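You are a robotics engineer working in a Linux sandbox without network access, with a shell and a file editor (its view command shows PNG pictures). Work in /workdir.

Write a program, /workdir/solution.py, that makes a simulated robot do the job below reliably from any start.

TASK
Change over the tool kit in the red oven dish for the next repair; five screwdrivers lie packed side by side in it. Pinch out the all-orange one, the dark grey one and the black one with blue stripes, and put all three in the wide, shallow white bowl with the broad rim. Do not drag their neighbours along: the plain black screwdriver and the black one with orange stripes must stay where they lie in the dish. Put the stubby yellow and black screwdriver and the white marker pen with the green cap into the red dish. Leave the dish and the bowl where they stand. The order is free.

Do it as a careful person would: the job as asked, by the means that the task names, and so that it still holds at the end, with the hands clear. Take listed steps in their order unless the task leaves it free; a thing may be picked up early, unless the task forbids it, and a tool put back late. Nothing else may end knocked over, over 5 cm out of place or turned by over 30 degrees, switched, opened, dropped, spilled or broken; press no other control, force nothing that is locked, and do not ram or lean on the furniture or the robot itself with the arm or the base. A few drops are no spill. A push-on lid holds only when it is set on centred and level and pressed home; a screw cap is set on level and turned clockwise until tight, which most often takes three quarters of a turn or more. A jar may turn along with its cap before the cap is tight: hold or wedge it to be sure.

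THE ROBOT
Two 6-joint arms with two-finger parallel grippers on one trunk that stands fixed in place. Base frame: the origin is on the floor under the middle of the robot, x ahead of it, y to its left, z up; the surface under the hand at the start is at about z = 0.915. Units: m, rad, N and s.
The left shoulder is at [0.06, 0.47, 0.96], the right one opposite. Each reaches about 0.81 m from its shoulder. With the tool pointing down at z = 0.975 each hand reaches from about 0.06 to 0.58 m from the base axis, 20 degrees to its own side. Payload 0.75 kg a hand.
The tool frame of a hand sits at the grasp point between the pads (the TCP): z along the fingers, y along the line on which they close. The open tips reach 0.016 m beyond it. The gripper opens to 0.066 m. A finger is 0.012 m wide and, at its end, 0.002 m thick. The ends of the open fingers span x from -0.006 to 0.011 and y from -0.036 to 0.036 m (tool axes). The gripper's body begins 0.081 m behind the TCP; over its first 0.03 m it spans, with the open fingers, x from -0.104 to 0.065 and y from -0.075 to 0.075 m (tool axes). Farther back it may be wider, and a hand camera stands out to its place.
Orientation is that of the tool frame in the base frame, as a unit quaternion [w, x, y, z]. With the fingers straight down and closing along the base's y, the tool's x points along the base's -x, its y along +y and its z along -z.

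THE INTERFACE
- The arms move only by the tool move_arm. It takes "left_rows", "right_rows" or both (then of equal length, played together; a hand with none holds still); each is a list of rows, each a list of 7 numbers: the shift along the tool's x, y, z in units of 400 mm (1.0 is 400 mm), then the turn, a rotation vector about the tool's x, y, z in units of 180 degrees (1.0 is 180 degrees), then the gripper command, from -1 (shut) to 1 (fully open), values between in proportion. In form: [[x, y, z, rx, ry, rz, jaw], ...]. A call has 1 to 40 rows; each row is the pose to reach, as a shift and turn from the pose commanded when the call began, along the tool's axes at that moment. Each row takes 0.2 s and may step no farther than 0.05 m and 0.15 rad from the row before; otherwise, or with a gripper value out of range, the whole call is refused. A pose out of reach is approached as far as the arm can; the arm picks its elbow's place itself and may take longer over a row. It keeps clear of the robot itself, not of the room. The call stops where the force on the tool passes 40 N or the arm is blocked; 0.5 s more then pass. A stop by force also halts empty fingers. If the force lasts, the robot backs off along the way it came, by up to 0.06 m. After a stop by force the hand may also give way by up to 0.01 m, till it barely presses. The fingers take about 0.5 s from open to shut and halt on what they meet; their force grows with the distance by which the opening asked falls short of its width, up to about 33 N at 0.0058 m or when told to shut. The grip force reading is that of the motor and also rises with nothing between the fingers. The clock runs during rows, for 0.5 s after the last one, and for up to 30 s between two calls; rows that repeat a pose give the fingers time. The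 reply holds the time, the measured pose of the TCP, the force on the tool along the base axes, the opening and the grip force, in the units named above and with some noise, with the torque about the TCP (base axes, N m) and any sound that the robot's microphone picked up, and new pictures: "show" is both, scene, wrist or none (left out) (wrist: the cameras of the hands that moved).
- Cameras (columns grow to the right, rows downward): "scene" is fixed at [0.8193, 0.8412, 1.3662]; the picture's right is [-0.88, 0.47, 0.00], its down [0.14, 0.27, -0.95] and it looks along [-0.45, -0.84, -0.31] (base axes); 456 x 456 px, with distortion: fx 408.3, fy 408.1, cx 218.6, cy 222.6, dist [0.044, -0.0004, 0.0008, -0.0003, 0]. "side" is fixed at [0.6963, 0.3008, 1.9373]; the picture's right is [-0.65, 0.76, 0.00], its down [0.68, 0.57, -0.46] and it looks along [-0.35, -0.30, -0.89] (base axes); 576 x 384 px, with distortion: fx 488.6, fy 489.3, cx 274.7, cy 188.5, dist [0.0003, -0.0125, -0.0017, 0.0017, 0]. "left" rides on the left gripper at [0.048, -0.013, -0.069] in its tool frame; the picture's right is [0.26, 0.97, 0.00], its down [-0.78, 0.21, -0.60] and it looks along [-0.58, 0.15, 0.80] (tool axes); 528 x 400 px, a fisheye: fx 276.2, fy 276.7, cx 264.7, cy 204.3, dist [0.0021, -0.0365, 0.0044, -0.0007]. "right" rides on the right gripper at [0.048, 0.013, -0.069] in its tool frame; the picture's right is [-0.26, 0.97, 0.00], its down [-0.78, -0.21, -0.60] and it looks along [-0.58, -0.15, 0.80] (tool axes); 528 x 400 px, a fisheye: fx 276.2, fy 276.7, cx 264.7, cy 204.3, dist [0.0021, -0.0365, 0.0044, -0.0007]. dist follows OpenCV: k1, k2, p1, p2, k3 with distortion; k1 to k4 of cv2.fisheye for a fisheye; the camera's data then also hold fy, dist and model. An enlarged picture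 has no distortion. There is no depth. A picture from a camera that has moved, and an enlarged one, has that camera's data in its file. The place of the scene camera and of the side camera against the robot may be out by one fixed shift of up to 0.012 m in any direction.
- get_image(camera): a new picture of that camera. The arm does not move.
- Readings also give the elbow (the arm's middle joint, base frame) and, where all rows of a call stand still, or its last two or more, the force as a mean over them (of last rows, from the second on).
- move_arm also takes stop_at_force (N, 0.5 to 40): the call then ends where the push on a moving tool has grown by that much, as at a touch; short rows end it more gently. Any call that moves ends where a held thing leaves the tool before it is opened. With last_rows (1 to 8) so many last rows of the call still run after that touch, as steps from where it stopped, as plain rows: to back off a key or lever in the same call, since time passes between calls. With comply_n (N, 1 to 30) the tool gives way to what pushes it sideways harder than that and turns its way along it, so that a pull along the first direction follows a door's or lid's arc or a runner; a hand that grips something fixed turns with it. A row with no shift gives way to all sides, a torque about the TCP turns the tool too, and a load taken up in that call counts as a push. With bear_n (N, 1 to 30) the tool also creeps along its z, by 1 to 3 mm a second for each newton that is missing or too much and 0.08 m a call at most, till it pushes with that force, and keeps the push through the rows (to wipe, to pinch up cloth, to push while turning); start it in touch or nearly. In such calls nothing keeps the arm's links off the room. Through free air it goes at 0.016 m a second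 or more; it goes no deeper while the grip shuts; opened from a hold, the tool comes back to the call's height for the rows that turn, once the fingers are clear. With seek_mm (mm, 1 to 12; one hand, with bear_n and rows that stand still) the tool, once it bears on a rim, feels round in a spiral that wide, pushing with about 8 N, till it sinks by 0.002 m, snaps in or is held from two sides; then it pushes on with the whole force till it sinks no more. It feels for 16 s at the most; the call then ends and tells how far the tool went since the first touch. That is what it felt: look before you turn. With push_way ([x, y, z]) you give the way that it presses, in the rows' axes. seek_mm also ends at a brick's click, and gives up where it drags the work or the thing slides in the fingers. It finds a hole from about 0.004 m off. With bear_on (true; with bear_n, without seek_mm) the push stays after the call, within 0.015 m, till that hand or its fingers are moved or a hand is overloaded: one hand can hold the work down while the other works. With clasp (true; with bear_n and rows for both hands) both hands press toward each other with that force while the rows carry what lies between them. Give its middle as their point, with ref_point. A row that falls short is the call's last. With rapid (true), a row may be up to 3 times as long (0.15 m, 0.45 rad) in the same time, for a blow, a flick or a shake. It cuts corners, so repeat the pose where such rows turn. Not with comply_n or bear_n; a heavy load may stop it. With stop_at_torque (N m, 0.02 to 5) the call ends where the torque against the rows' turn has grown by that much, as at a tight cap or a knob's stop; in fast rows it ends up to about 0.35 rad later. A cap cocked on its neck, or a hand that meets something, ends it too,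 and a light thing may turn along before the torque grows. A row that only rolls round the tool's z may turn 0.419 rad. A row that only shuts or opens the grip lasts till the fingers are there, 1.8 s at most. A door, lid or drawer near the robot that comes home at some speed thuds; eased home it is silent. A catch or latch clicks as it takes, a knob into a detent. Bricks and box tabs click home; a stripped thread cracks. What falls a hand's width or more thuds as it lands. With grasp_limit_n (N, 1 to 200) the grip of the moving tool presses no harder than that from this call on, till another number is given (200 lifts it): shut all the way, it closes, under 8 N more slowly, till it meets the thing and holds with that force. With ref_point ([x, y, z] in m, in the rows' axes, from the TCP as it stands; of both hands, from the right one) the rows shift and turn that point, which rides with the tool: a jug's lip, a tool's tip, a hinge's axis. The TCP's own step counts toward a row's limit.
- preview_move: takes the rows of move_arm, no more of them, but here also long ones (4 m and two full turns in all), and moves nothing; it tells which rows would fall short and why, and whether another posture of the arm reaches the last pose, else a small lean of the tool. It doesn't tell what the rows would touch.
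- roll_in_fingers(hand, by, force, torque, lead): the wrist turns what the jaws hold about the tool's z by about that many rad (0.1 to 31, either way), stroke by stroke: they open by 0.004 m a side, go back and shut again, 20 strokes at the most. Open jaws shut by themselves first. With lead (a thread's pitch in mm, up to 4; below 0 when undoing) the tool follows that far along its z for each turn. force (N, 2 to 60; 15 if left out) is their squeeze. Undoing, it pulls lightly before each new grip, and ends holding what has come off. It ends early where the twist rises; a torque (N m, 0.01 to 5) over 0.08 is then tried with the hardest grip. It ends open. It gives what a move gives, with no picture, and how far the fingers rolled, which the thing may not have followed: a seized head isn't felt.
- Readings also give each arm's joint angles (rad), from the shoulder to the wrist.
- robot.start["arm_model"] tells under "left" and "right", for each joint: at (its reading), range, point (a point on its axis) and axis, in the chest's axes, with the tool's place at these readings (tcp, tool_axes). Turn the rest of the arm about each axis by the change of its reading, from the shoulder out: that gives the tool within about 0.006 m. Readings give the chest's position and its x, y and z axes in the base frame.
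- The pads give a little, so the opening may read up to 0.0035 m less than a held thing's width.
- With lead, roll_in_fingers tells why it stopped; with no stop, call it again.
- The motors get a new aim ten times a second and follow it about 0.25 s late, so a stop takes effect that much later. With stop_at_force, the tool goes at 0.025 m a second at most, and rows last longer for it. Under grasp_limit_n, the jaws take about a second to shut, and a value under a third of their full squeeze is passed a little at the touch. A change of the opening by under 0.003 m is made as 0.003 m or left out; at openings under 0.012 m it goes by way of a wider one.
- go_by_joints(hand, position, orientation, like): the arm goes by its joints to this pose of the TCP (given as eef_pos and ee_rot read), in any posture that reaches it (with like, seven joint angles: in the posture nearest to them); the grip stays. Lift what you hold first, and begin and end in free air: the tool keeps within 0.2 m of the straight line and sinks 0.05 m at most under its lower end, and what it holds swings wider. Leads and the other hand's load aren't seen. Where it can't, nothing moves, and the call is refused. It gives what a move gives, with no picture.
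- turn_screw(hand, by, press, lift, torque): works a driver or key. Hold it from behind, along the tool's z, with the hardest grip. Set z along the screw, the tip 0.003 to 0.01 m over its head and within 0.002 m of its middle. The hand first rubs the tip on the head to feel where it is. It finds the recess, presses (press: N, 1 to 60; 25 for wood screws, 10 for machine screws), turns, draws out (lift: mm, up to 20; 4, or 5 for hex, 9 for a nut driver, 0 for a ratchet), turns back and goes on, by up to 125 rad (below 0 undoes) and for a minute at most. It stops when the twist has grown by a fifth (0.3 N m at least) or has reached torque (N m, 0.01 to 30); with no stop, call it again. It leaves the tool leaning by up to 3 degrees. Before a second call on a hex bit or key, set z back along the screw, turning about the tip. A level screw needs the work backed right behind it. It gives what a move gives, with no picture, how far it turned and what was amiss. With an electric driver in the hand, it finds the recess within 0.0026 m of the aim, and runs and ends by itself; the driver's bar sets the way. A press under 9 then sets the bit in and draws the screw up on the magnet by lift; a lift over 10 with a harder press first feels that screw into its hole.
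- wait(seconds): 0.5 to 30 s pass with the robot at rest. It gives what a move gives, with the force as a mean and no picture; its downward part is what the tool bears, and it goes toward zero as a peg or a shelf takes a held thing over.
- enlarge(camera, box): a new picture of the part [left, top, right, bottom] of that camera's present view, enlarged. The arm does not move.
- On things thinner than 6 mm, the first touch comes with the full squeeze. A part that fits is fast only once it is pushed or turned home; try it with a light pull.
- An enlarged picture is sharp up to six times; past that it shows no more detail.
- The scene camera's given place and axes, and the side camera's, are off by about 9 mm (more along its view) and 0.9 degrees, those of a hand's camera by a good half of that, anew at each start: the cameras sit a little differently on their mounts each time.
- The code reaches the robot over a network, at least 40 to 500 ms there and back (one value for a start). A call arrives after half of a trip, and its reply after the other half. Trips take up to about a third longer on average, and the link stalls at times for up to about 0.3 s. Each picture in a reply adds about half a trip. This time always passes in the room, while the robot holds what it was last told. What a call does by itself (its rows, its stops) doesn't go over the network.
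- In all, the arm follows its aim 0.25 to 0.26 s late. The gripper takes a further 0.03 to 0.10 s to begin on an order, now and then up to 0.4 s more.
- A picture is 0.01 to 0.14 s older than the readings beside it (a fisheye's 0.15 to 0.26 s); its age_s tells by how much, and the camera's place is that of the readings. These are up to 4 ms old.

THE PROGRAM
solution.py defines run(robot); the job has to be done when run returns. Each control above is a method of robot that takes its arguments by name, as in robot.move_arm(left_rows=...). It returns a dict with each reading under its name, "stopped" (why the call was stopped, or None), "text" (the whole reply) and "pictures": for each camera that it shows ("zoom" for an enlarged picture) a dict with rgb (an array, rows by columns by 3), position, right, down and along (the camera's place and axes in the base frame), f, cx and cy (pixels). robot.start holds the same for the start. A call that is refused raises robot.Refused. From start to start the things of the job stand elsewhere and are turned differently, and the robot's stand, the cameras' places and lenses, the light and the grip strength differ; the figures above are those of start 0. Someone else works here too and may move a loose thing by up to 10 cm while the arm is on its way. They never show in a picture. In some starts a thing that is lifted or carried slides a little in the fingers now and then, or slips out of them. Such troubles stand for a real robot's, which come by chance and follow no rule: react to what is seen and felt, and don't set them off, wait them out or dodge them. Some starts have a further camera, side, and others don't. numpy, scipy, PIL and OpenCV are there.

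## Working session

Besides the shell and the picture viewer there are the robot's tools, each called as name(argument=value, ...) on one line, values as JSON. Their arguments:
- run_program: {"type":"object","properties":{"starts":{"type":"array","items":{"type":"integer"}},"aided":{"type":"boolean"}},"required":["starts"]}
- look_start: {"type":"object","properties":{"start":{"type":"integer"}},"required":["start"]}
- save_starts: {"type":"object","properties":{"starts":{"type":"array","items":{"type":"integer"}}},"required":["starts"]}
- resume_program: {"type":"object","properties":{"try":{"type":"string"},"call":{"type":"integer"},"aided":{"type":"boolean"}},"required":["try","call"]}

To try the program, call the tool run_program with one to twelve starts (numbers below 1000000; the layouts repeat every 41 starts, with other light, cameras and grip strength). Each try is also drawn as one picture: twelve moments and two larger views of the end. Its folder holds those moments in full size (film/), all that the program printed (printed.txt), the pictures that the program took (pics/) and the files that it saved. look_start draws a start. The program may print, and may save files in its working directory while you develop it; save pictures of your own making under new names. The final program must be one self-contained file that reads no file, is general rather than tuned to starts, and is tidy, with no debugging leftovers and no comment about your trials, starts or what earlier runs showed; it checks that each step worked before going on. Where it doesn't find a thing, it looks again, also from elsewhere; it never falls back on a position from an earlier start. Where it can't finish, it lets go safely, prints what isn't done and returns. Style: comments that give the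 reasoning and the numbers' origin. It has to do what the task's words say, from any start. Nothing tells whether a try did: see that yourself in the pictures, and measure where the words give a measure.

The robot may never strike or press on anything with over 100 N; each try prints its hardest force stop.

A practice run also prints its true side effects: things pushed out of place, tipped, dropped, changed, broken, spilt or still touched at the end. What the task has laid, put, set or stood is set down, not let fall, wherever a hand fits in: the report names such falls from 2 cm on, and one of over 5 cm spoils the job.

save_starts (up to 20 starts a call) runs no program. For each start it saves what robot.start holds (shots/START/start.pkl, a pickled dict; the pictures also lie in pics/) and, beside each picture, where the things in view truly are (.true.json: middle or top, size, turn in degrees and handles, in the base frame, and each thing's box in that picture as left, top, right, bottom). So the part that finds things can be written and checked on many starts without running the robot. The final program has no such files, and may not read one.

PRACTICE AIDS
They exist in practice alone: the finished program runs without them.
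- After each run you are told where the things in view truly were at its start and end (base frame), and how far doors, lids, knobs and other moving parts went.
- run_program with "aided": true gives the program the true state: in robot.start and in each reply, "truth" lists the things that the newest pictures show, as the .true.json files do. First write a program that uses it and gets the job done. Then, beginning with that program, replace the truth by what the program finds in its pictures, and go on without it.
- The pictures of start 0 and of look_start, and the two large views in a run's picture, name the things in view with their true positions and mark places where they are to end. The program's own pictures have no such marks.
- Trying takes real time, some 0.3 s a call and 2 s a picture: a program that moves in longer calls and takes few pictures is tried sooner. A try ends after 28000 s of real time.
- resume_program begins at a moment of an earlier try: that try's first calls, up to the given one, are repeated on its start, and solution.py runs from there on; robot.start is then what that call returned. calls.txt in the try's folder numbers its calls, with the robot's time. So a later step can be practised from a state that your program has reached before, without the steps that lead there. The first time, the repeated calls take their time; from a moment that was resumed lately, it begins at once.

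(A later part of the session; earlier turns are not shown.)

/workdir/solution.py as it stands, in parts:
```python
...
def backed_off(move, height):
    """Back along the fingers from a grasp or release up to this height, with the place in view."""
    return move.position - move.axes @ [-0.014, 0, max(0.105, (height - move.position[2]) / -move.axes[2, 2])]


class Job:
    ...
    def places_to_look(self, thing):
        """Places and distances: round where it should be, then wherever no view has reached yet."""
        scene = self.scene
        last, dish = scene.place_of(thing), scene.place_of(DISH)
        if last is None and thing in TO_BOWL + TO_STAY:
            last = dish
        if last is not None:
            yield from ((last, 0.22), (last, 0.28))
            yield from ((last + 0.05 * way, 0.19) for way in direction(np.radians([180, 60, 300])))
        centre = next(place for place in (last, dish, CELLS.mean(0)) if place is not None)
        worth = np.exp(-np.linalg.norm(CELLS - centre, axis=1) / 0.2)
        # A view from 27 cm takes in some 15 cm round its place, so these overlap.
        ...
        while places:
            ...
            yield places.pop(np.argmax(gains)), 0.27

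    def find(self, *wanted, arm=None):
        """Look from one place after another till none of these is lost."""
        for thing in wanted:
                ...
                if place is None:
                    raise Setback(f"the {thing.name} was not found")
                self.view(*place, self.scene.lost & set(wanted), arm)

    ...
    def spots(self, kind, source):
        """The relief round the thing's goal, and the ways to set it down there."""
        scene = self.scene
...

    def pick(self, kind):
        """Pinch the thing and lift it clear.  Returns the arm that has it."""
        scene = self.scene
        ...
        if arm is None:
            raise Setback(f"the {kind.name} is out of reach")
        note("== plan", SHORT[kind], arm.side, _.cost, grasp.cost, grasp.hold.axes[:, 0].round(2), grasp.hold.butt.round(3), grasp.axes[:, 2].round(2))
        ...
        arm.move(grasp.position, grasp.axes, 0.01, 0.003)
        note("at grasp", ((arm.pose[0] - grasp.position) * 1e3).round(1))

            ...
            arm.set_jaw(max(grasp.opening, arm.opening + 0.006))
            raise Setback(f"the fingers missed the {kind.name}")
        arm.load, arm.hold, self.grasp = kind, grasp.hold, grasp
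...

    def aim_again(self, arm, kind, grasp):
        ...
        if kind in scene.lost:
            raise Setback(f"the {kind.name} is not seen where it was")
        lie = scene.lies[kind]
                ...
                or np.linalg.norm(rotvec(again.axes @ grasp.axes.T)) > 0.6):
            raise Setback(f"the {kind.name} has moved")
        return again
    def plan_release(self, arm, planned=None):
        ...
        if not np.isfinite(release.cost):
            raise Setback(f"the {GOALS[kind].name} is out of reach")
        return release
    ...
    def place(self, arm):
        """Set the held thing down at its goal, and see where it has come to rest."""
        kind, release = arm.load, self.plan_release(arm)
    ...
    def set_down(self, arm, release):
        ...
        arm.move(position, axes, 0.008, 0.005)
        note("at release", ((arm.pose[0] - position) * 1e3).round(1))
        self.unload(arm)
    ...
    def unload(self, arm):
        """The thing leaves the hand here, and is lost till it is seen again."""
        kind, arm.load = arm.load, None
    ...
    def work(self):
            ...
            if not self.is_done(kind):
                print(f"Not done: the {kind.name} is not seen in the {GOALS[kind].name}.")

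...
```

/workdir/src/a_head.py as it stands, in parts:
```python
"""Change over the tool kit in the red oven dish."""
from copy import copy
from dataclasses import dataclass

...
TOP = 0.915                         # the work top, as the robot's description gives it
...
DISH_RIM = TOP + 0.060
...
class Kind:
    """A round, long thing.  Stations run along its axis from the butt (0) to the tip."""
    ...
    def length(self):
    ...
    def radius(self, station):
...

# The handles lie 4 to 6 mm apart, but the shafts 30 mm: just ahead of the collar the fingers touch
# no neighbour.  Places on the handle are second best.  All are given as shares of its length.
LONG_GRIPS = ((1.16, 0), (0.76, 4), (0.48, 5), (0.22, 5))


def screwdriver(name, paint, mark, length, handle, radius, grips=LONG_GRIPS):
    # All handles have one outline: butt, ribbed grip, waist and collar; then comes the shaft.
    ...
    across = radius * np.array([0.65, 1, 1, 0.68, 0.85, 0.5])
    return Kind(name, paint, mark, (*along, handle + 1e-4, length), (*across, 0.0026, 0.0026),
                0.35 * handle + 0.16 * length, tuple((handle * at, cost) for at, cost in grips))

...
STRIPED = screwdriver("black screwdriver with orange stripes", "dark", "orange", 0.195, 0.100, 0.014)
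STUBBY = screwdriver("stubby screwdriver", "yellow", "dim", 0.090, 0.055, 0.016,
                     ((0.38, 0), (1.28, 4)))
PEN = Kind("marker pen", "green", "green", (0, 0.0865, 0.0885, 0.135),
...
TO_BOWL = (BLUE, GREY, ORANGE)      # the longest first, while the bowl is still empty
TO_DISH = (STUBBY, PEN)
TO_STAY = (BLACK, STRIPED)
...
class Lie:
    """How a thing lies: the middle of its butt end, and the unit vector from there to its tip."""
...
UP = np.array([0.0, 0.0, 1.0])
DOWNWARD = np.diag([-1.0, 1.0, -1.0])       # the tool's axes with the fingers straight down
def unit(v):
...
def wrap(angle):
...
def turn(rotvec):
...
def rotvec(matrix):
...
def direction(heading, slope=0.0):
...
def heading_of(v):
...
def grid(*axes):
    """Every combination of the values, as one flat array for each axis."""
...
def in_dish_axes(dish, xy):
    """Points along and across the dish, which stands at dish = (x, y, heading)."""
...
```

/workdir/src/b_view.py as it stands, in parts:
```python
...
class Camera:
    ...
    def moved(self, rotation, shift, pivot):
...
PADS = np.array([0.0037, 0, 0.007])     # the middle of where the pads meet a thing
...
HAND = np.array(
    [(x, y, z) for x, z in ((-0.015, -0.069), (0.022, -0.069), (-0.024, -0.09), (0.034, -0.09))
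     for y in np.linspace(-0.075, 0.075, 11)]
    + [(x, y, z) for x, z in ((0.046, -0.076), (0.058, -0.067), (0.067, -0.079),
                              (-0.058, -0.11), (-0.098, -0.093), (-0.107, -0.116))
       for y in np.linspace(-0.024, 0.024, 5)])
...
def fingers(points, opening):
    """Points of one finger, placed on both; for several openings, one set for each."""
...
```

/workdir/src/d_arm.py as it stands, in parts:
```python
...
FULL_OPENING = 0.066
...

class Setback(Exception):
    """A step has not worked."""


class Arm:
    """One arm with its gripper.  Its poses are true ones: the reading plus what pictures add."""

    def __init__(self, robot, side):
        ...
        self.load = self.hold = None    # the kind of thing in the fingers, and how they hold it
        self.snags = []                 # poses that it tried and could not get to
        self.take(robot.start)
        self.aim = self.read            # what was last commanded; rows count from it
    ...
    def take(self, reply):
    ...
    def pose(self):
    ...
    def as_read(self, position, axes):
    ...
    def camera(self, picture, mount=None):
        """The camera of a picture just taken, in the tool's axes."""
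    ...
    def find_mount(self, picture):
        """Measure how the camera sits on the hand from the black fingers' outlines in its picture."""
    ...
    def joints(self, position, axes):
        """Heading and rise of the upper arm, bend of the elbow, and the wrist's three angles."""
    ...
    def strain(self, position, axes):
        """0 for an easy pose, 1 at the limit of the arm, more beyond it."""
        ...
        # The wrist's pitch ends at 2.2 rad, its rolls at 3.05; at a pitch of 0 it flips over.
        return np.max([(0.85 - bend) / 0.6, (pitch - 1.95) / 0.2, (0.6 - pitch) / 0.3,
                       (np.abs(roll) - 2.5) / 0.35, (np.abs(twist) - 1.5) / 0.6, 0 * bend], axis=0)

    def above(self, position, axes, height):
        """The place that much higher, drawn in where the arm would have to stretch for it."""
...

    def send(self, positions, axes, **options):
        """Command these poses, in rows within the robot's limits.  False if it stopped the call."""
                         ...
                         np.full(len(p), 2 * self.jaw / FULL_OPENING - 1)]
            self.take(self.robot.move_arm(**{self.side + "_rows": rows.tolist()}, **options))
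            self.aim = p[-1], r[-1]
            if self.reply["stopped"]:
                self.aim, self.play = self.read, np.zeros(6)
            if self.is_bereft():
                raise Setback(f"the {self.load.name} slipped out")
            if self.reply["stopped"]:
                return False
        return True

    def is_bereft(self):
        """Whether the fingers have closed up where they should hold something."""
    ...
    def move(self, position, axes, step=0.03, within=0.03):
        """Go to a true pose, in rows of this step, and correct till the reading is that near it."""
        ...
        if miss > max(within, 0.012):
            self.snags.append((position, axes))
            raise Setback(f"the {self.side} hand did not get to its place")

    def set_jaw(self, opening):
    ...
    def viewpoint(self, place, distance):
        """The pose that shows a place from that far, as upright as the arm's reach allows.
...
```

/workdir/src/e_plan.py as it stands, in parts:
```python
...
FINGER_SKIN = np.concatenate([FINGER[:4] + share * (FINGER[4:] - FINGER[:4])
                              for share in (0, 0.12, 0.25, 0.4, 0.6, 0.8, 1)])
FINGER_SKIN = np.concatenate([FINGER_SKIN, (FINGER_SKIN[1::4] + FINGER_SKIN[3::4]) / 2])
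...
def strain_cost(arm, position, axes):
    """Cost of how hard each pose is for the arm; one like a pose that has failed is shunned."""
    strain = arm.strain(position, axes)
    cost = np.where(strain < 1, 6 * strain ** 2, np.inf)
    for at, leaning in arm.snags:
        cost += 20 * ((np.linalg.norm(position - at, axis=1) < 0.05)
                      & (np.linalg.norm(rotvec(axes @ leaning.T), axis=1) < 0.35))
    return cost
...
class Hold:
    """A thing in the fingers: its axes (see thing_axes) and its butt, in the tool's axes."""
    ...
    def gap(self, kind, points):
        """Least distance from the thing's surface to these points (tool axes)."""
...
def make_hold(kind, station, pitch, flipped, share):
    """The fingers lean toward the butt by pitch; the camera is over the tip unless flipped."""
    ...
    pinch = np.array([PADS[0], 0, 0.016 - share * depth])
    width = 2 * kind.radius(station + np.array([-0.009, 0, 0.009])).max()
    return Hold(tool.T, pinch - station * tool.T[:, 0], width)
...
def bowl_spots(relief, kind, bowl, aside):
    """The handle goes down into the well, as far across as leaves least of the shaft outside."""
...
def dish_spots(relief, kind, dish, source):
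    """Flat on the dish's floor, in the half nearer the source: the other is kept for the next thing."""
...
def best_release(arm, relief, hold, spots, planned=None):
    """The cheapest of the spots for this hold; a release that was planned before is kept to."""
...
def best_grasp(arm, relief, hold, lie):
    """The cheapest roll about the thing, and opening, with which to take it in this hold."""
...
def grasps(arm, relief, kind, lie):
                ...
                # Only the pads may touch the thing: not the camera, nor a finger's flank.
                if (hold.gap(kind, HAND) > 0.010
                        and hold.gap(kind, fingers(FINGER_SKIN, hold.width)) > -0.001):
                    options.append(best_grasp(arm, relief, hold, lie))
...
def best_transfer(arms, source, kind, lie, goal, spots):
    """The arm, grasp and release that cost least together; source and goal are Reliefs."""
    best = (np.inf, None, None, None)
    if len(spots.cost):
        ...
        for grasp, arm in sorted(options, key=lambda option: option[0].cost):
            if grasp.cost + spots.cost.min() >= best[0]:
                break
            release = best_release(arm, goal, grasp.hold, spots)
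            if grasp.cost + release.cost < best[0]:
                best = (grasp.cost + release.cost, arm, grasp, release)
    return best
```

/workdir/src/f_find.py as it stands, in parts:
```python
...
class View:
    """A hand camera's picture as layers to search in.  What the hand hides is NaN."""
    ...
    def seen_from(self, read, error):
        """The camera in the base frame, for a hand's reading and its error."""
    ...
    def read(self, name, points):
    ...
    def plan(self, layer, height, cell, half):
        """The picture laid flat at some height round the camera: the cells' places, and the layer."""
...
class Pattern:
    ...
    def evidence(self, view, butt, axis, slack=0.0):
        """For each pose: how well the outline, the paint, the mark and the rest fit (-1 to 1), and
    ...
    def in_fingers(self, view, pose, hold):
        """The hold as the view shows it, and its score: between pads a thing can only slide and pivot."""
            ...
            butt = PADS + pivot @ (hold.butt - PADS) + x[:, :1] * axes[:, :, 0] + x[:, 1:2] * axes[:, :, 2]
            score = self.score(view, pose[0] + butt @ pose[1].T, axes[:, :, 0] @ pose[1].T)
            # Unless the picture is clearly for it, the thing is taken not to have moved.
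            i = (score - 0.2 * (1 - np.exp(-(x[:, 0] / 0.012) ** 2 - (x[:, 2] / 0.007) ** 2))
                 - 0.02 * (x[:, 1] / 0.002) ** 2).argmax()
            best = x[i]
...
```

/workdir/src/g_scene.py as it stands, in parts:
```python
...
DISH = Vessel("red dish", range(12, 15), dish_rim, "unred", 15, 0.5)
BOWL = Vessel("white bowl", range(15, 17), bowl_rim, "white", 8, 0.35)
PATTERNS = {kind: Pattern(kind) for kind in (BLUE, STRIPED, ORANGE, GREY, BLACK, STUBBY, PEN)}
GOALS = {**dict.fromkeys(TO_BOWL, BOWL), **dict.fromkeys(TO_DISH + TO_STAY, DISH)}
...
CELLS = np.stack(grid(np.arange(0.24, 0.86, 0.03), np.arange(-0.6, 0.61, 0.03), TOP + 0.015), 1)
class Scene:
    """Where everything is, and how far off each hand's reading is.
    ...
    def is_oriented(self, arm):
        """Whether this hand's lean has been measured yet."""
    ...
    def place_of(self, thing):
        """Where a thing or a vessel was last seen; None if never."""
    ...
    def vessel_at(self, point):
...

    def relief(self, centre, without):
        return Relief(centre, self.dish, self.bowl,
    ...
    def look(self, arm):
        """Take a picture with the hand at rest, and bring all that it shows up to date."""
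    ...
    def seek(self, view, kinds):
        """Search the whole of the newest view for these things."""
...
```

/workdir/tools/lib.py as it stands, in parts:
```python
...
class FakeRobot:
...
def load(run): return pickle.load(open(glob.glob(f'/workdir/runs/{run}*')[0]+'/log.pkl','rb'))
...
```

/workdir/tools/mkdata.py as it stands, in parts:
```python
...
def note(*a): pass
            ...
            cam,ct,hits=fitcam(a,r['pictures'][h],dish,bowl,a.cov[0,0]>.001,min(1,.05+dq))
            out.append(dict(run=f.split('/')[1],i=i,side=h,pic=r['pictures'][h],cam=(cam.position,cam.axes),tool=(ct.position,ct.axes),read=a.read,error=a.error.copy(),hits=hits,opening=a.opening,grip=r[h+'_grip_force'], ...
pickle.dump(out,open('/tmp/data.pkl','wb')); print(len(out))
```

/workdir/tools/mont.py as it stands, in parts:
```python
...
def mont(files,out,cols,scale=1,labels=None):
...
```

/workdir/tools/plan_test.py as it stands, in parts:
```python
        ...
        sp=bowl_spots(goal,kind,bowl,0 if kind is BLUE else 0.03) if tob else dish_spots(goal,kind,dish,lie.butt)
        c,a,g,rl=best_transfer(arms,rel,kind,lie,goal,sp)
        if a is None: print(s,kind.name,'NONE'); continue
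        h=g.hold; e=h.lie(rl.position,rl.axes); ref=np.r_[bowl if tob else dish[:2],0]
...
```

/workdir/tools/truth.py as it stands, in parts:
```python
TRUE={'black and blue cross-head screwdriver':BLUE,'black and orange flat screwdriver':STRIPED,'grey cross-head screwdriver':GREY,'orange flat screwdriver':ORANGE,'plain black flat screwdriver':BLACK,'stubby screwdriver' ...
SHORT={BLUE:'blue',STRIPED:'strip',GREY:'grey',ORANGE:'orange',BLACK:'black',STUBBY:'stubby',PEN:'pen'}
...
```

```bash
cd /workdir && cat > tools/inh2.py <<'EOF'
exec(open('/workdir/tools/lib.py').read())
import re
INV={v:k for k,v in SHORT.items()}
def cases(pref):
    for f in sorted(glob.glob(f'runs/{pref}*/log.pkl')):
        d=os.path.dirname(f); L=pickle.load(open(f,'rb')); N=open(d+'/notes.txt').read().split('\n'); S={}
        for k,l in enumerate(N):
            if '== plan' in l: plan=l; first=True
            if ' inhand ' in l and first:
                first=False
                kind=INV[plan.split()[3]]; side=plan.split()[4]; a,b=[np.array(x.split(),float) for x in re.findall(r'\[([^]]*)\]',plan)[:2]]
                if side not in S: S[side]=Arm(FakeRobot(L[0][2]),side); S[side].find_mount(L[0][2]['pictures'][side])
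                A=S[side]; r=L[int(l.split()[0])][2]; A.take(r); v=View(A.camera(r['pictures'][side]),A.opening); v.camera=v.seen_from(A.read,A.error)
                a=unit(a); z=np.array([a[2],0,-a[0]])*np.sign(a[0]); hold=Hold(np.stack([a,np.cross(z,a),z],1),b,0.005)
                yield d[5:]+' '+l.split()[0],kind,v,A,hold
if __name__=='__main__':
  ims=[]
  for name,kind,v,A,hold in cases('015'):
    P=PATTERNS[kind]; pose=A.pose
    x=np.stack(grid(0.002*np.arange(-16,17),0.002*np.arange(-1,2),0.002*np.arange(-48,49)),1)
    pivot=turn(np.outer(x[:,2]/0.05,[0,1,0])); axes=pivot@hold.axes
    butt=PADS+pivot@(hold.butt-PADS)+x[:,:1]*axes[:,:,0]+x[:,1:2]*axes[:,:,2]
    fit,seen=P.evidence(v,pose[0]+butt@pose[1].T,axes[:,:,0]@pose[1].T)
    sc=P.WEIGHTS@(fit*seen); nm=sc/(P.WEIGHTS@seen+.1)
    near=(np.abs(x[:,0])<.013)&(np.abs(x[:,2])<.01); far=np.abs(x[:,2])>.02
    s=f'{name:17s} {SHORT[kind]:6s} ax{hold.axes[0,0]:5.2f}'
    for m in (near,far):
        i=np.flatnonzero(m)[nm[m].argmax()]; s+=' | %.2f %.2f sl%3.0f pv%3.0f fit'%(sc[i],nm[i],x[i,0]*1e3,np.degrees(x[i,2]/.05))+str(np.rint(fit[:,i]*10).astype(int))+str(np.rint(seen[:,i]*10).astype(int))
    print(s)
EOF
python tools/inh2.py
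```

```text
015_start108 17   blue   ax-0.99 | 0.46 0.82 sl  2 pv -5 fit[10 10 10  0][7 6 2 0] | 0.33 0.52 sl  0 pv-25 fit[ 4 10 10  0][7 7 6 0]
015_start108 68   orange ax-0.97 | 0.47 0.74 sl -4 pv -9 fit[ 9  7 10  0][7 7 5 0] | 0.49 0.66 sl -6 pv-25 fit[ 6 10 10  0][ 8  9 10  0]
015_start108 96   stubby ax-0.94 | 0.74 0.76 sl -2 pv -2 fit[ 7 10 10 10][ 8 10  9  9] | 0.59 0.70 sl -6 pv-25 fit[ 6 10 10 10][ 8 10  9  4]
015_start108 124  pen    ax 1.00 | 0.74 0.76 sl  2 pv -2 fit[ 8 10 10  8][ 8 10 10  9] | 0.20 0.42 sl 30 pv110 fit[ 0  0 10  8][ 3  0 10  7]
015_start112 19   blue   ax-1.00 | 0.37 0.77 sl  2 pv -2 fit[10 10  0  0][6 4 0 0] | 0.23 0.40 sl  4 pv-25 fit[  4  10 -10   0][7 6 2 0]
015_start112 88   stubby ax 0.94 | 0.58 0.69 sl  2 pv  9 fit[ 7 10 10  5][8 9 8 5] | 0.60 0.71 sl  0 pv 28 fit[ 6 10 10  9][8 9 8 5]
015_start112 115  pen    ax 0.99 | 0.65 0.73 sl  2 pv -2 fit[ 8 10 10  6][ 7  8 10  9] | 0.56 0.58 sl 22 pv-37 fit[ 6 10 10  3][ 8 10 10  9]
015_start112 152  grey   ax-1.00 | 0.30 0.68 sl-12 pv -5 fit[ 8 10  0 10][5 3 0 1] | 0.10 0.48 sl 20 pv 85 fit[ 0  0 10  9][0 0 0 5]
015_start26 15    blue   ax-0.99 | 0.32 0.76 sl  0 pv -2 fit[10 10  0  0][5 3 0 0] | 0.17 0.32 sl -8 pv-30 fit[2 9 0 9][6 5 0 1]
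015_start26 88    stubby ax-1.00 | 0.79 0.85 sl  2 pv  0 fit[ 9 10 10 10][ 7  9  8 10] | 0.35 0.64 sl -4 pv-108 fit[ 6  9 10  0][4 8 9 0]
015_start26 116   pen    ax 1.00 | 0.47 0.76 sl -2 pv -2 fit[ 9 10 10  8][4 7 7 5] | 0.30 0.52 sl  8 pv-30 fit[ 1 10  0  9][4 8 0 6]
015_start26 146   grey   ax-0.99 | 0.28 0.65 sl -2 pv -7 fit[ 8 10  0  0][5 4 0 0] | 0.16 0.34 sl 20 pv-28 fit[ 2  6 10  0][4 6 6 0]
015_start34 13    blue   ax-0.97 | 0.41 0.81 sl -2 pv -5 fit[10 10 10  0][6 5 0 0] | 0.31 0.50 sl -4 pv-25 fit[  6  10 -10   0][7 7 5 0]
015_start34 33    grey   ax-0.97 | 0.33 0.58 sl  0 pv -7 fit[ 6  9 10  0][7 6 3 0] | 0.31 0.48 sl -4 pv-25 fit[ 3 10 10  0][7 7 6 0]
015_start34 54    orange ax-0.97 | 0.43 0.73 sl  0 pv -7 fit[ 9  9 10  0][7 7 4 0] | 0.47 0.63 sl  2 pv-25 fit[ 5 10 10  0][ 8  9 10  0]
015_start34 75    stubby ax-0.97 | 0.77 0.80 sl  0 pv  2 fit[ 9 10 10  8][ 8  9  8 10] | 0.42 0.63 sl -2 pv-50 fit[ 9  8 10 -1][5 9 8 4]
015_start34 102   pen    ax 0.94 | 0.41 0.57 sl  4 pv -2 fit[  5  10 -10   6][5 9 1 9] | 0.48 0.57 sl 16 pv-41 fit[ 4 10  0  7][ 7 10  0  8]
015_start37 19    blue   ax-0.97 | 0.28 0.71 sl -4 pv  7 fit[ 9 10  0  0][5 3 0 0] | 0.18 0.47 sl -6 pv 25 fit[ 5 10  0 10][4 3 0 1]
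015_start37 38    grey   ax-0.97 | 0.18 0.42 sl  0 pv  9 fit[ 4 10  0  0][5 4 0 0] | 0.05 0.34 sl 10 pv-105 fit[10 10 10  0][0 1 0 0]
015_start37 61    orange ax-0.97 | 0.34 0.70 sl  2 pv -5 fit[ 8 10  0  0][6 5 0 0] | 0.39 0.51 sl -8 pv-41 fit[ 4  9 10  0][ 8 10 10  0]
015_start37 88    stubby ax 0.94 | 0.14 0.58 sl  4 pv -9 fit[ 0  0 10 10][0 0 0 6] | 0.15 0.60 sl  6 pv-50 fit[ 0  0 10 10][0 0 2 6]
015_start4 16     blue   ax-0.97 | 0.30 0.62 sl -2 pv -9 fit[ 7 10  0  0][6 5 0 0] | 0.08 0.45 sl-32 pv103 fit[ 0  0  0 10][0 0 0 4]
015_start4 41     grey   ax-0.97 | 0.32 0.64 sl -4 pv -9 fit[ 8  9 10  0][6 5 0 0] | 0.14 0.58 sl -2 pv103 fit[ 0  0  0 10][0 0 0 6]
015_start4 68     orange ax-0.94 | 0.40 0.68 sl  0 pv -9 fit[ 7 10 10  0][7 7 4 0] | 0.44 0.63 sl -2 pv-25 fit[ 6 10 10  0][7 9 8 0]
015_start4 93     stubby ax-0.82 | 0.49 0.69 sl  2 pv  2 fit[ 8 10 10 -6][7 9 8 1] | 0.37 0.59 sl -2 pv-28 fit[ 5  9 10  0][6 9 8 0]
015_start4 122    pen    ax-0.97 | 0.38 0.69 sl  0 pv  0 fit[ 8 10  0  8][2 7 0 9] | 0.20 0.38 sl 14 pv-50 fit[-1  0 10  7][ 3  0 10  8]
```

```bash
cd /workdir && python - <<'EOF'
import re
def sub(f, a, b):
    s=open(f).read(); assert s.count(a)==1,(f,a,s.count(a)); open(f,'w').write(s.replace(a,b))
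f='src/d_arm.py'
sub(f,'''class Setback(Exception):
    """A step has not worked."""
''','''class Setback(Exception):
    """A step has not worked."""


class Missing(Setback):
    """Something was sought everywhere in vain."""
''')
sub(f,'''        self.snags = []                 # poses that it tried and could not get to
''','''        self.errand = None              # the grasp or release that it is on its way to
        self.snags = []                 # those that it has failed at
''')
sub(f,"(pitch - 1.95) / 0.2,","(pitch - 1.85) / 0.27,")
s=open(f).read()
a=s.index("    def above(self"); b=s.index("    def send(self")
s=s[:a]+'''    def eased(self, position, axes, lean, back, strain=0.4):
        """The nearest pose with no more than this strain.

        The fingers may lean outward and the hand may be drawn in, by up to lean and back.
        """
        outward = direction(heading_of(position - self.shoulder))
        lean, back = grid(np.linspace(0, lean, 15), np.linspace(0, back, 15))
        position = position - np.outer(back, outward)
        axes = turn(np.outer(lean, np.cross(outward, UP))) @ axes
        best = (30 * np.maximum(self.strain(position, axes) - strain, 0) + lean + 8 * back).argmin()
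        return position[best], axes[best]

    def above(self, position, axes, height):
        """The pose that much higher.  Among things the hand rises steeply and keeps its lean."""
        return self.eased(position + height * UP, axes, 5 * max(height - 0.035, 0), 0.6 * height,
                          max(0.4, self.strain(position, axes)))

'''+s[b:]
open(f,'w').write(s)
sub(f,'''            self.take(self.robot.move_arm(**{self.side + "_rows": rows.tolist()}, **options))
            self.aim = p[-1], r[-1]
            if self.reply["stopped"]:
''','''            try:
                self.take(self.robot.move_arm(**{self.side + "_rows": rows.tolist()}, **options))
            except self.robot.Refused as refusal:
                self.fail(f"a move was refused: {refusal}")
            self.aim = p[-1], r[-1]
            # A joint trails its command by 0.06 rad at most; beyond that, the row fell short.
            lag = np.abs(self.joints(*self.aim) - self.joints(*self.read)).max()
            if self.reply["stopped"] or lag > 0.09:
''')
sub(f,'''    def is_bereft(self):''','''    def fail(self, why):
        if self.errand:
            self.snags.append(self.errand)
        raise Setback(why)

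    def is_bereft(self):''')
sub(f,'''            self.snags.append((position, axes))
            raise Setback(f"the {self.side} hand did not get to its place")''','''            self.fail(f"the {self.side} hand did not get to its place")''')

f='src/e_plan.py'
sub(f,'''    cost = np.where(strain < 1, 6 * strain ** 2, np.inf)
    for at, leaning in arm.snags:
        cost += 20 * ((np.linalg.norm(position - at, axis=1) < 0.05)
                      & (np.linalg.norm(rotvec(axes @ leaning.T), axis=1) < 0.35))''','''    cost = np.where(strain < 1, 10 * strain ** 2, np.inf)
    for snag in arm.snags:
        cost += 12 * ((np.linalg.norm(position - snag.position, axis=1) < 0.03)
                      & (np.linalg.norm(rotvec(axes @ snag.axes.T), axis=1) < 0.3))''')
sub(f,"    strain = arm.strain(position, axes)\n","    strain = np.maximum(arm.strain(position, axes), arm.strain(position + 0.015 * UP, axes))\n")
sub(f,'''                if (hold.gap(kind, HAND) > 0.010
                        and hold.gap(kind, fingers(FINGER_SKIN, hold.width)) > -0.001):''','''                # That must still be so if they come down 5 mm nearer to the handle than planned.
                amiss = make_hold(kind, station - 0.005, pitch, flipped, share)
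                if (hold.gap(kind, HAND) > 0.010
                        and amiss.gap(kind, fingers(FINGER_SKIN, amiss.width)) > -0.001):''')
sub(f,'''    width = 2 * kind.radius(station + np.array([-0.009, 0, 0.009])).max()''','''    width = 2 * kind.radius(station + np.array([-0.008, 0, 0.008])).max()''')

f='src/a_head.py'
sub(f,'''# The handles lie 4 to 6 mm apart, but the shafts 30 mm: just ahead of the collar the fingers touch
# no neighbour.  Places on the handle are second best.  All are given as shares of its length.
LONG_GRIPS = ((1.16, 0), (0.76, 4), (0.48, 5), (0.22, 5))


def screwdriver(name, paint, mark, length, handle, radius, grips=LONG_GRIPS):''','''def screwdriver(name, paint, mark, length, handle, radius, packed=True):''')
sub(f,'''    return Kind(name, paint, mark, (*along, handle + 1e-4, length), (*across, 0.0026, 0.0026),
                0.35 * handle + 0.16 * length, tuple((handle * at, cost) for at, cost in grips))''','''    # Packed handles lie 4 to 6 mm apart, but the shafts 30 mm: just ahead of the collar the
    # fingers touch no neighbour.  The waist and the ribs are second best.
    grips = ((handle + 0.016, 0), (handle + 0.022, 1.5), (0.76 * handle, 4), (0.48 * handle, 5),
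             (0.22 * handle, 5)) if packed else ((0.38 * handle, 0), (handle + 0.017, 4))
    return Kind(name, paint, mark, (*along, handle + 1e-4, length), (*across, 0.0026, 0.0026),
                0.35 * handle + 0.16 * length, grips)''')
sub(f,'''0.055, 0.016,
                     ((0.38, 0), (1.28, 4)))''','''0.055, 0.016, packed=False)''')

f='src/f_find.py'
sub(f,'''            score = self.score(view, pose[0] + butt @ pose[1].T, axes[:, :, 0] @ pose[1].T)
            # Unless the picture is clearly for it, the thing is taken not to have moved.
            i = (score - 0.2 * (1 - np.exp(-(x[:, 0] / 0.012) ** 2 - (x[:, 2] / 0.007) ** 2))
                 - 0.02 * (x[:, 1] / 0.002) ** 2).argmax()''','''            fit, seen = self.evidence(view, pose[0] + butt @ pose[1].T, axes[:, :, 0] @ pose[1].T)
            # Much of a held thing is out of the picture, so what counts is how the rest fits.
            score = self.WEIGHTS @ (fit * seen) / (self.WEIGHTS @ seen + 0.25)
            # A pivot changes little but the size in the picture: it takes more to be believed.
            i = (score + 0.1 * np.exp(-(x[:, 0] / 0.015) ** 2) - 0.02 * (x[:, 1] / 0.002) ** 2
                 + 0.3 * np.exp(-(x[:, 2] / 0.009) ** 2)).argmax()''')
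EOF
cat > src/h_job.py <<'EOF'


# ----------------------------------------------------------------------------------------------
# The job
# ----------------------------------------------------------------------------------------------

CLEAR = DISH_RIM + 0.065        # the empty hand travels above this, well over all that is in play
ROUNDS = 3                      # of going through the list and then looking the work over
TRIES = 5                       # for each thing in each round


def backed_off(move, height):
    """Back along the fingers from a grasp or release up to this height, with the place in view."""
    way = max(0.105, (height - move.position[2]) / -move.axes[2, 2])
    return move.position - move.axes @ [-0.014, 0, way], move.axes


class Job:
    def __init__(self, robot):
        self.scene = Scene(robot)
        self.arms = self.scene.arms
        self.grasp = None       # the newest one
        self.shy = set()        # things that the hand could not see as it came for them

    @contextmanager
    def attempt(self):
        """A setback ends the step within; what the hands hold is then brought up to date."""
        try:
            yield
        except Setback as setback:
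            note("SETBACK", setback)
            for arm in self.arms:
                arm.errand = None
                if arm.is_bereft():
                    self.unload(arm)

    def holder(self):
        return next((arm for arm in self.arms if arm.load), None)

    # Getting about

    def safe_height(self, arm):
        """A held thing may pivot in the fingers; even hanging down it must clear the dish's rim."""
        if not arm.load:
            return CLEAR
        ends = arm.hold.butt + np.outer([0, arm.load.length], arm.hold.axes[:, 0])
        return max(CLEAR, DISH_RIM + 0.01 + np.linalg.norm(ends, axis=1).max())

    def rise(self, arm):
        """Up to the height for travel, gently at first.  Only there do empty fingers open wide."""
        position, axes = arm.pose
        height = self.safe_height(arm) - position[2]
        if height > 0.05:
            arm.move(*arm.above(position, axes, 0.035), step=0.012)
        if height > 0.012:
            arm.move(*arm.above(position, axes, height))
        if not arm.load:
            arm.jaw = FULL_OPENING

    def travel(self, arm, position, axes, within=0.04):
        """Through free air to this pose or one near it, with the other arm out of the way."""
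        for other in self.arms:
            if other is not arm:
                self.park(other)
        self.rise(arm)
        position = np.r_[position[:2], max(position[2], self.safe_height(arm))]
        arm.move(*arm.eased(position, axes, 0.6, 0.08), 0.03 if arm.load else 0.045, within)

    def park(self, arm):
        """High on its own side, as the left hand is at the start."""
        position = np.array([0.28, 0.9 * arm.shoulder[1], TOP + 0.245])
        if np.linalg.norm(arm.pose[0] - position) > 0.08:
            self.rise(arm)
            arm.move(*arm.eased(position, DOWNWARD, 0.3, 0), 0.045, 0.05)

    # Looking

    def view(self, place, distance, arm=None, kinds=()):
        """Look at a place, with the nearer arm if none is given; seek these things and the lost."""
        scene = self.scene
        arm = arm or min(self.arms, key=lambda arm: np.linalg.norm(place - arm.shoulder)
                         + 0.3 * np.linalg.norm(place - arm.pose[0]))
        self.travel(arm, *arm.viewpoint(place, distance))
        view = scene.look(arm)
        scene.seek(view, scene.lost.union(kinds))

    def places_to_look(self, thing):
        """Places and distances: round where it should be, then wherever no view has reached yet."""
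        scene = self.scene
        last, dish = scene.place_of(thing), scene.place_of(DISH)
        if last is None and thing in TO_BOWL + TO_STAY:
            last = dish
        if last is not None:
            yield from ((last, 0.22), (last, 0.28))
            yield from ((last + 0.05 * way, 0.19) for way in direction(np.radians([180, 60, 300])))
        centre = next(place for place in (last, dish, CELLS.mean(0)) if place is not None)
        worth = np.exp(-np.linalg.norm(CELLS - centre, axis=1) / 0.2)
        # A view from 27 cm takes in some 15 cm round its place, so these overlap.
        places = list(np.stack(grid([0.38, 0.58, 0.76], np.linspace(-0.48, 0.48, 5), TOP + 0.015), 1))
        while places:
            unseen = worth * (1.02 - scene.swept.get(thing, False))
            gains = [unseen[np.linalg.norm(CELLS - place, axis=1) < 0.15].sum() for place in places]
            yield places.pop(np.argmax(gains)), 0.27

    def find(self, *wanted, arm=None):
        """Look from one place after another till none of these is lost."""
        for thing in wanted:
            places = self.places_to_look(thing)
            while thing in self.scene.lost:
                place = next(places, None)
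                if place is None:
                    raise Missing(f"the {thing.name} was not found")
                self.view(*place, arm)

    # Moving one thing

    def spots(self, kind, source):
        """The relief round the thing's goal, and the ways to set it down there."""
        scene = self.scene
        relief = scene.relief(scene.place_of(GOALS[kind]), kind)
        if GOALS[kind] is DISH:
            return relief, dish_spots(relief, kind, scene.dish, source)
        first = not any(scene.is_home(other) for other in TO_BOWL)
        return relief, bowl_spots(relief, kind, scene.bowl, 0 if first else 0.03)

    def pick(self, kind):
        """Pinch the thing and lift it clear."""
        scene = self.scene
        source = scene.place_of(kind)
        arm, grasp = best_transfer(self.arms, scene.relief(source, kind), kind, scene.lies[kind],
                                   *self.spots(kind, source))
        if arm is None:
            scene.lost.add(kind)
            raise Setback(f"the {kind.name} is out of reach")
        note("== plan", SHORT[kind], arm.side, grasp.cost, grasp.hold.axes[:, 0].round(2), grasp.hold.butt.round(3), grasp.axes[:, 2].round(2), arm.joints(*arm.as_read(grasp.position, grasp.axes))[[2, 4]].round(2))
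        if not scene.is_oriented(arm):
            self.view((scene.place_of(DISH) + source) / 2, 0.27, arm)
        arm.errand = grasp
        self.travel(arm, *backed_off(grasp, CLEAR), 0.008)
        scene.seek(scene.look(arm), {kind})
        if kind not in scene.seen and kind not in self.shy:
            self.shy.add(kind)
            scene.lost.add(kind)
        grasp = self.aim_again(arm, kind, grasp)

        # A last look from 35 mm, where the hand's error is all but that of the grasp itself.
        arm.move(*arm.above(grasp.position, grasp.axes, 0.075), 0.02)
        arm.move(*arm.above(grasp.position, grasp.axes, 0.035), 0.015, 0.004)
        scene.look(arm)
        grasp = self.aim_again(arm, kind, grasp)
        over = arm.above(grasp.position, grasp.axes, 0.03)
        if np.linalg.norm((arm.pose[0] - over[0])[:2]) > 0.004:
            arm.move(*over, 0.01, 0.003)
        scene.lost.add(kind)        # whatever happens now, it has to be seen again
        scene.taken.add(kind)
        arm.move(grasp.position, grasp.axes, 0.01, 0.003)
        note("at grasp", ((arm.pose[0] - grasp.position) * 1e3).round(1))

        # The pads give by up to 3.5 mm, and the pinch may be a little off the planned place.
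        arm.set_jaw(0)
        note("shut", arm.opening, grasp.hold.width, arm.reply[arm.side + "_grip_force"])
        if not 0.7 * grasp.hold.width - 0.0025 < arm.opening < grasp.hold.width + 0.005:
            arm.set_jaw(max(grasp.opening, arm.opening + 0.006))
            arm.fail(f"the fingers missed the {kind.name}")
        arm.load, arm.hold, arm.errand, self.grasp = kind, grasp.hold, None, grasp
        scene.lost.discard(kind)
        del scene.lies[kind]
        self.rise(arm)

    def aim_again(self, arm, kind, grasp):
        """The same grasp on the thing as it has just been seen, with the fingers set for it."""
        scene = self.scene
        if kind in scene.lost:
            raise Setback(f"the {kind.name} is not seen where it was")
        lie = scene.lies[kind]
        again = best_grasp(arm, scene.relief(lie.at(kind.balance), kind), grasp.hold, lie)
        note("again", kind in scene.seen, again.cost, ((again.position - grasp.position) * 1e3).round(1))
        if (np.linalg.norm(again.position - grasp.position) > 0.025 or again.cost > grasp.cost + 40
                or np.linalg.norm(rotvec(again.axes @ grasp.axes.T)) > 0.6):
            raise Setback(f"the {kind.name} has moved")
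        arm.errand, arm.jaw = again, again.opening
        return again

    def plan_release(self, arm, planned=None):
        kind = arm.load
        self.find(GOALS[kind], arm=arm)
        relief, spots = self.spots(kind, self.grasp.position)
        arm.errand = release = best_release(arm, relief, arm.hold, spots, planned)
        note("release", release.cost, release.position, release.axes[:, 2].round(2) if release.hold else '', arm.joints(*arm.as_read(release.position, release.axes))[[2, 4]].round(2) if release.hold else '')
        if not np.isfinite(release.cost):
            raise Setback(f"the {GOALS[kind].name} is out of reach")
        return release

    def place(self, arm):
        """Set the held thing down at its goal, and see where it has come to rest."""
        kind, release = arm.load, self.plan_release(arm)
        for _ in range(3):
            self.travel(arm, *backed_off(release, self.safe_height(arm)), 0.015)
            # The goal may have been moved meanwhile, and the thing may have slid in the fingers.
            view, before = self.scene.look(arm), arm.hold
            arm.hold, score = PATTERNS[kind].in_fingers(view, arm.pose, arm.hold)
            note("inhand", score, np.degrees(rotvec(arm.hold.axes @ before.axes.T)[1]), ((arm.hold.butt - before.butt) * 1e3).round(1))
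            planned, release = release, self.plan_release(arm, release)
            if (np.linalg.norm(rotvec(release.axes @ planned.axes.T)) < 0.3
                    and np.linalg.norm(release.position - planned.position) < 0.04):
                break
        self.set_down(arm, release)
        self.view(self.scene.place_of(GOALS[kind]), 0.19, arm, {kind})

    def set_down(self, arm, release):
        arm.move(*arm.above(release.position, release.axes, 0.075), 0.02)
        arm.move(*arm.above(release.position, release.axes, 0.03), 0.015, 0.006)
        arm.move(release.position, release.axes, 0.008, 0.005)
        note("at release", ((arm.pose[0] - release.position) * 1e3).round(1))
        self.let_go(arm, release.opening)

    def let_go(self, arm, opening):
        self.unload(arm)
        arm.set_jaw(opening)
        self.rise(arm)

    def unload(self, arm):
        """The thing leaves the hand here, and is lost till it is seen again."""
        kind, arm.load, arm.errand = arm.load, None, None
        lie = arm.hold.lie(*arm.pose)
        if arm.pose[0][2] > DISH_RIM + 0.03:
            lie = Lie(np.r_[lie.butt[:2], TOP + 0.02], direction(heading_of(lie.axis)))
        self.scene.lies[kind] = lie
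        self.scene.lost.add(kind)

    def put_back(self, arm):
        """What cannot be delivered goes back to where it lay, or else straight down till it rests."""
        with self.attempt():
            self.travel(arm, *backed_off(self.grasp, self.safe_height(arm)))
            self.set_down(arm, self.grasp)
        if arm.load:
            with self.attempt():
                arm.move(np.r_[arm.pose[0][:2], self.grasp.position[2]], arm.pose[1], 0.008)
        if arm.load:
            with self.attempt():
                self.let_go(arm, self.grasp.opening)

    def transfer(self, kind):
        """Take one thing to its goal, trying anew from wherever a setback leaves it."""
        for _ in range(TRIES):
            with self.attempt():
                if not self.holder():
                    try:
                        self.find(DISH, BOWL, kind)
                    except Missing:
                        return
                    if self.scene.is_home(kind):
                        return
                    self.pick(kind)
                self.place(self.holder())
        if self.holder():
            self.put_back(self.holder())

    # The whole

    def work(self):
        scene = self.scene
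        # The whole row must be known before the fingers go into it.
        for _ in range(2):
            with self.attempt():
                self.find(DISH, *TO_BOWL, *TO_STAY)
        staying = {kind: scene.in_dish(kind) for kind in TO_STAY if kind in scene.lies}
        for _ in range(ROUNDS):
            for kind in TO_BOWL + TO_DISH:
                self.transfer(kind)
            for vessel in (DISH, BOWL):
                if scene.place_of(vessel) is not None:
                    with self.attempt():
                        self.view(scene.place_of(vessel), 0.22)
            if all(scene.is_home(kind) for kind in TO_BOWL + TO_DISH):
                break
        for arm in self.arms:
            with self.attempt():
                self.park(arm)
        self.report(staying)

    def report(self, staying):
        scene = self.scene
        for kind in TO_BOWL + TO_DISH:
            if not scene.is_home(kind):
                print(f"Not done: the {kind.name} is not seen in the {GOALS[kind].name}.")
        for kind, before in staying.items():
            change = scene.in_dish(kind) - before
            if np.linalg.norm(change[:2]) > 0.05 or abs(wrap(change[2])) > np.radians(30):
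                print(f"Amiss: the {kind.name} does not lie where it lay.")


def run(robot):
    Job(robot).work()
EOF
python - <<'EOF'
def sub(f, a, b):
    s=open(f).read(); assert s.count(a)==1,(f,a,s.count(a)); open(f,'w').write(s.replace(a,b))
import os; os.chdir('/workdir')
sub('src/a_head.py','from copy import copy\n','from contextlib import contextmanager\nfrom copy import copy\n')
sub('src/g_scene.py','''    def relief(self, centre, without):''','''    def is_home(self, kind):
        """Whether the thing has been seen at its goal, with both its handle and its middle in it."""
        return kind in set(self.lies) - self.lost and all(
            self.vessel_at(point) is GOALS[kind]
            for point in (self.place_of(kind), self.lies[kind].at(kind.length / 2)))

    def in_dish(self, kind):
        """The thing's place and heading in the dish's axes."""
        return np.r_[in_dish_axes(self.dish, self.place_of(kind)),
                     heading_of(self.lies[kind].axis) - self.dish[2]]

    def relief(self, centre, without):''')
sub('src/e_plan.py','''    """The arm, grasp and release that cost least together; source and goal are Reliefs."""
    best = (np.inf, None, None, None)''','''    """The arm and grasp that cost least with their release; source and goal are Reliefs."""
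    least, best = np.inf, (None, None)''')
sub('src/e_plan.py','''>= best[0]:''','''>= least:''')
sub('src/e_plan.py','''            release = best_release(arm, goal, grasp.hold, spots)
            if grasp.cost + release.cost < best[0]:
                best = (grasp.cost + release.cost, arm, grasp, release)''','''            cost = grasp.cost + best_release(arm, goal, grasp.hold, spots).cost
            if cost < least:
                least, best = cost, (arm, grasp)''')
sub('tools/plan_test.py','''c,a,g,rl=best_transfer(arms,rel,kind,lie,goal,sp)
        if a is None: print(s,kind.name,'NONE'); continue''','''a,g=best_transfer(arms,rel,kind,lie,goal,sp)
        if a is None: print(s,kind.name,'NONE'); continue
        rl=best_release(a,goal,g.hold,sp)''')
EOF
python tools/plan_test.py 0 26 30 37 | cut -c1-190
```

```text
0 blue   r g 1.7 st 0.122 ax [-0.94 -0.34] op 0.025 lean 23 b 1.04| r 10.4 lean 35 b 0.60 head -109 slope 0 com [-0.006 -0.016  0.962] mid 0.050 sink 0.014 t 1.8
0 grey   r g 0.4 st 0.117 ax [-0.94 -0.34] op 0.025 lean 20 b 1.16| r 7.2 lean 33 b 0.59 head -99 slope 4 com [-0.03   0.005  0.956] mid 0.039 sink 0.000 t 1.7
0 orange r g 0.4 st 0.108 ax [-0.94 -0.34] op 0.025 lean 20 b 1.30| r 18.0 lean 34 b 0.60 head 170 slope 1 com [ 0.001 -0.041  0.974] mid 0.041 sink 0.003 t 2.1
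0 stubby r g 0.4 st 0.026 ax [-0.97 -0.26] op 0.052 lean 15 b 0.81| r 0.4 lean 21 b 1.36 head -105 slope -6 com [-0.013 -0.05   0.936] mid 0.063 sink 0.000 t 0.8
0 pen    l g 1.6 st 0.060 ax [0.91 0.42] op 0.037 lean 24 b 1.46| r 1.6 lean 24 b 0.82 head -89 slope 0 com [-0.025  0.05   0.93 ] mid 0.058 sink 0.000 t 1.5
26 blue   l g 6.7 st 0.121 ax [-0.97 -0.26] op 0.017 lean 33 b 0.64| r 18.2 lean 33 b 0.40 head 100 slope -1 com [-0.031  0.002  0.964] mid 0.050 sink 0.007 t 1.8
26 grey   l g 6.1 st 0.123 ax [-0.97 -0.26] op 0.025 lean 19 b 0.57| r 19.8 lean 35 b 0.50 head 180 slope -4 com [-0.     0.04   0.975] mid 0.047 sink 0.007 t 2.0
26 orange l g 1.5 st 0.107 ax [-0.97 -0.26] op 0.025 lean 16 b 0.69| r 25.0 lean 40 b 0.63 head -160 slope -12 com [-0.028  0.011  0.982] mid 0.044 sink 0.000 t 2.8
26 stubby r g 8.6 st 0.077 ax [-0.97 -0.26] op 0.017 lean 28 b 0.76| r 0.5 lean 16 b 0.96 head -75 slope -1 com [-0.025 -0.05   0.937] mid 0.065 sink 0.000 t 0.7
26 pen    l g 1.2 st 0.063 ax [0.98 0.17] op 0.037 lean 9 b 1.63| r 1.5 lean 9 b 1.37 head -89 slope 0 com [-0.013  0.05   0.93 ] mid 0.054 sink 0.000 t 1.4
30 blue   l g 6.7 st 0.121 ax [-0.97 -0.26] op 0.017 lean 33 b 0.64| r 13.1 lean 33 b 0.59 head 100 slope -1 com [-0.031  0.002  0.964] mid 0.050 sink 0.007 t 1.9
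30 grey   l g 6.2 st 0.123 ax [-0.97 -0.26] op 0.025 lean 19 b 0.57| r 16.8 lean 35 b 0.69 head 180 slope -4 com [-0.     0.04   0.975] mid 0.047 sink 0.007 t 2.2
30 orange l g 0.4 st 0.106 ax [-0.98 -0.17] op 0.025 lean 11 b 0.81| r 24.6 lean 37 b 0.66 head -160 slope -12 com [-0.028  0.011  0.982] mid 0.044 sink 0.000 t 2.9
30 stubby r g 0.4 st 0.015 ax [0.94 0.34] op 0.052 lean 20 b 0.85| r 0.4 lean 14 b 0.96 head 90 slope -6 com [-0.013 -0.07   0.936] mid 0.060 sink 0.000 t 0.7
30 pen    l g 1.1 st 0.064 ax [1. 0.] op 0.037 lean 0 b 2.07| r 2.6 lean 4 b 1.20 head 90 slope 4 com [-0.013  0.07   0.934] mid 0.069 sink 0.001 t 1.9
37 blue   r g 1.7 st 0.122 ax [-0.94 -0.34] op 0.025 lean 23 b 0.94| r 15.3 lean 36 b 0.54 head -109 slope -1 com [-0.031  0.004  0.964] mid 0.050 sink 0.007 t 1.7
37 grey   r g 1.9 st 0.123 ax [-0.94 -0.34] op 0.025 lean 20 b 1.10| r 16.1 lean 38 b 0.69 head 170 slope -4 com [-0.007 -0.039  0.975] mid 0.047 sink 0.007 t 1.7
37 orange r g 1.9 st 0.114 ax [-0.94 -0.34] op 0.025 lean 20 b 1.27| r 23.4 lean 39 b 0.79 head -109 slope -6 com [-0.042  0.002  0.986] mid 0.050 sink 0.003 t 2.3
37 stubby r g 21.3 st 0.080 ax [-0.91 -0.42] op 0.025 lean 38 b 0.34| r 0.5 lean 25 b 0.94 head 120 slope 0 com [-0.013 -0.07   0.937] mid 0.063 sink 0.000 t 0.7
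37 pen    l g 6.7 st 0.040 ax [0.91 0.42] op 0.037 lean 24 b 0.65| r 5.2 lean 31 b 0.64 head -90 slope 4 com [-0.025  0.05   0.936] mid 0.058 sink 0.006 t 1.3
```

```bash
cd /workdir && cat > tools/bowlpics.py <<'EOF'
exec(open('/workdir/tools/lib.py').read())
ims=[];lab=[]
for f in sorted(sum([glob.glob(f'runs/{p}*/log.pkl') for p in sys.argv[1:]],[])):
    d=os.path.dirname(f); L=pickle.load(open(f,'rb')); N=open(d+'/notes.txt').read().split('\n'); kind=None; last=None; pend=False
    for l in N:
        if '== plan' in l: kind=l.split()[3]
        if 'at release' in l and kind in('blue','grey','orange'): pend=True
        if pend and ' look ' in l: last=int(l.split()[0]); pend=False
    T={}
    for m,kw,r in L:
        T.update({t['name']:t for t in r.get('truth') or []})
    b=np.array(T['pasta bowl']['centre'])
    if last is None: continue
    p=list(L[last][2]['pictures'].values())[0]; ims.append(p['rgb'][:260,110:420,::-1].copy())
    lab.append(d.split('start')[1]+' '+' '.join('%d'%(1e3*(T[n]['centre'][2]-.9)) for n,k in TRUE.items() if k in TO_BOWL and np.linalg.norm((T[n]['centre']-b)[:2])<.15))
mont(ims,'view/a.png',4,1,lab)
EOF
python tools/bowlpics.py 014 015
```

```text
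(no output)
```

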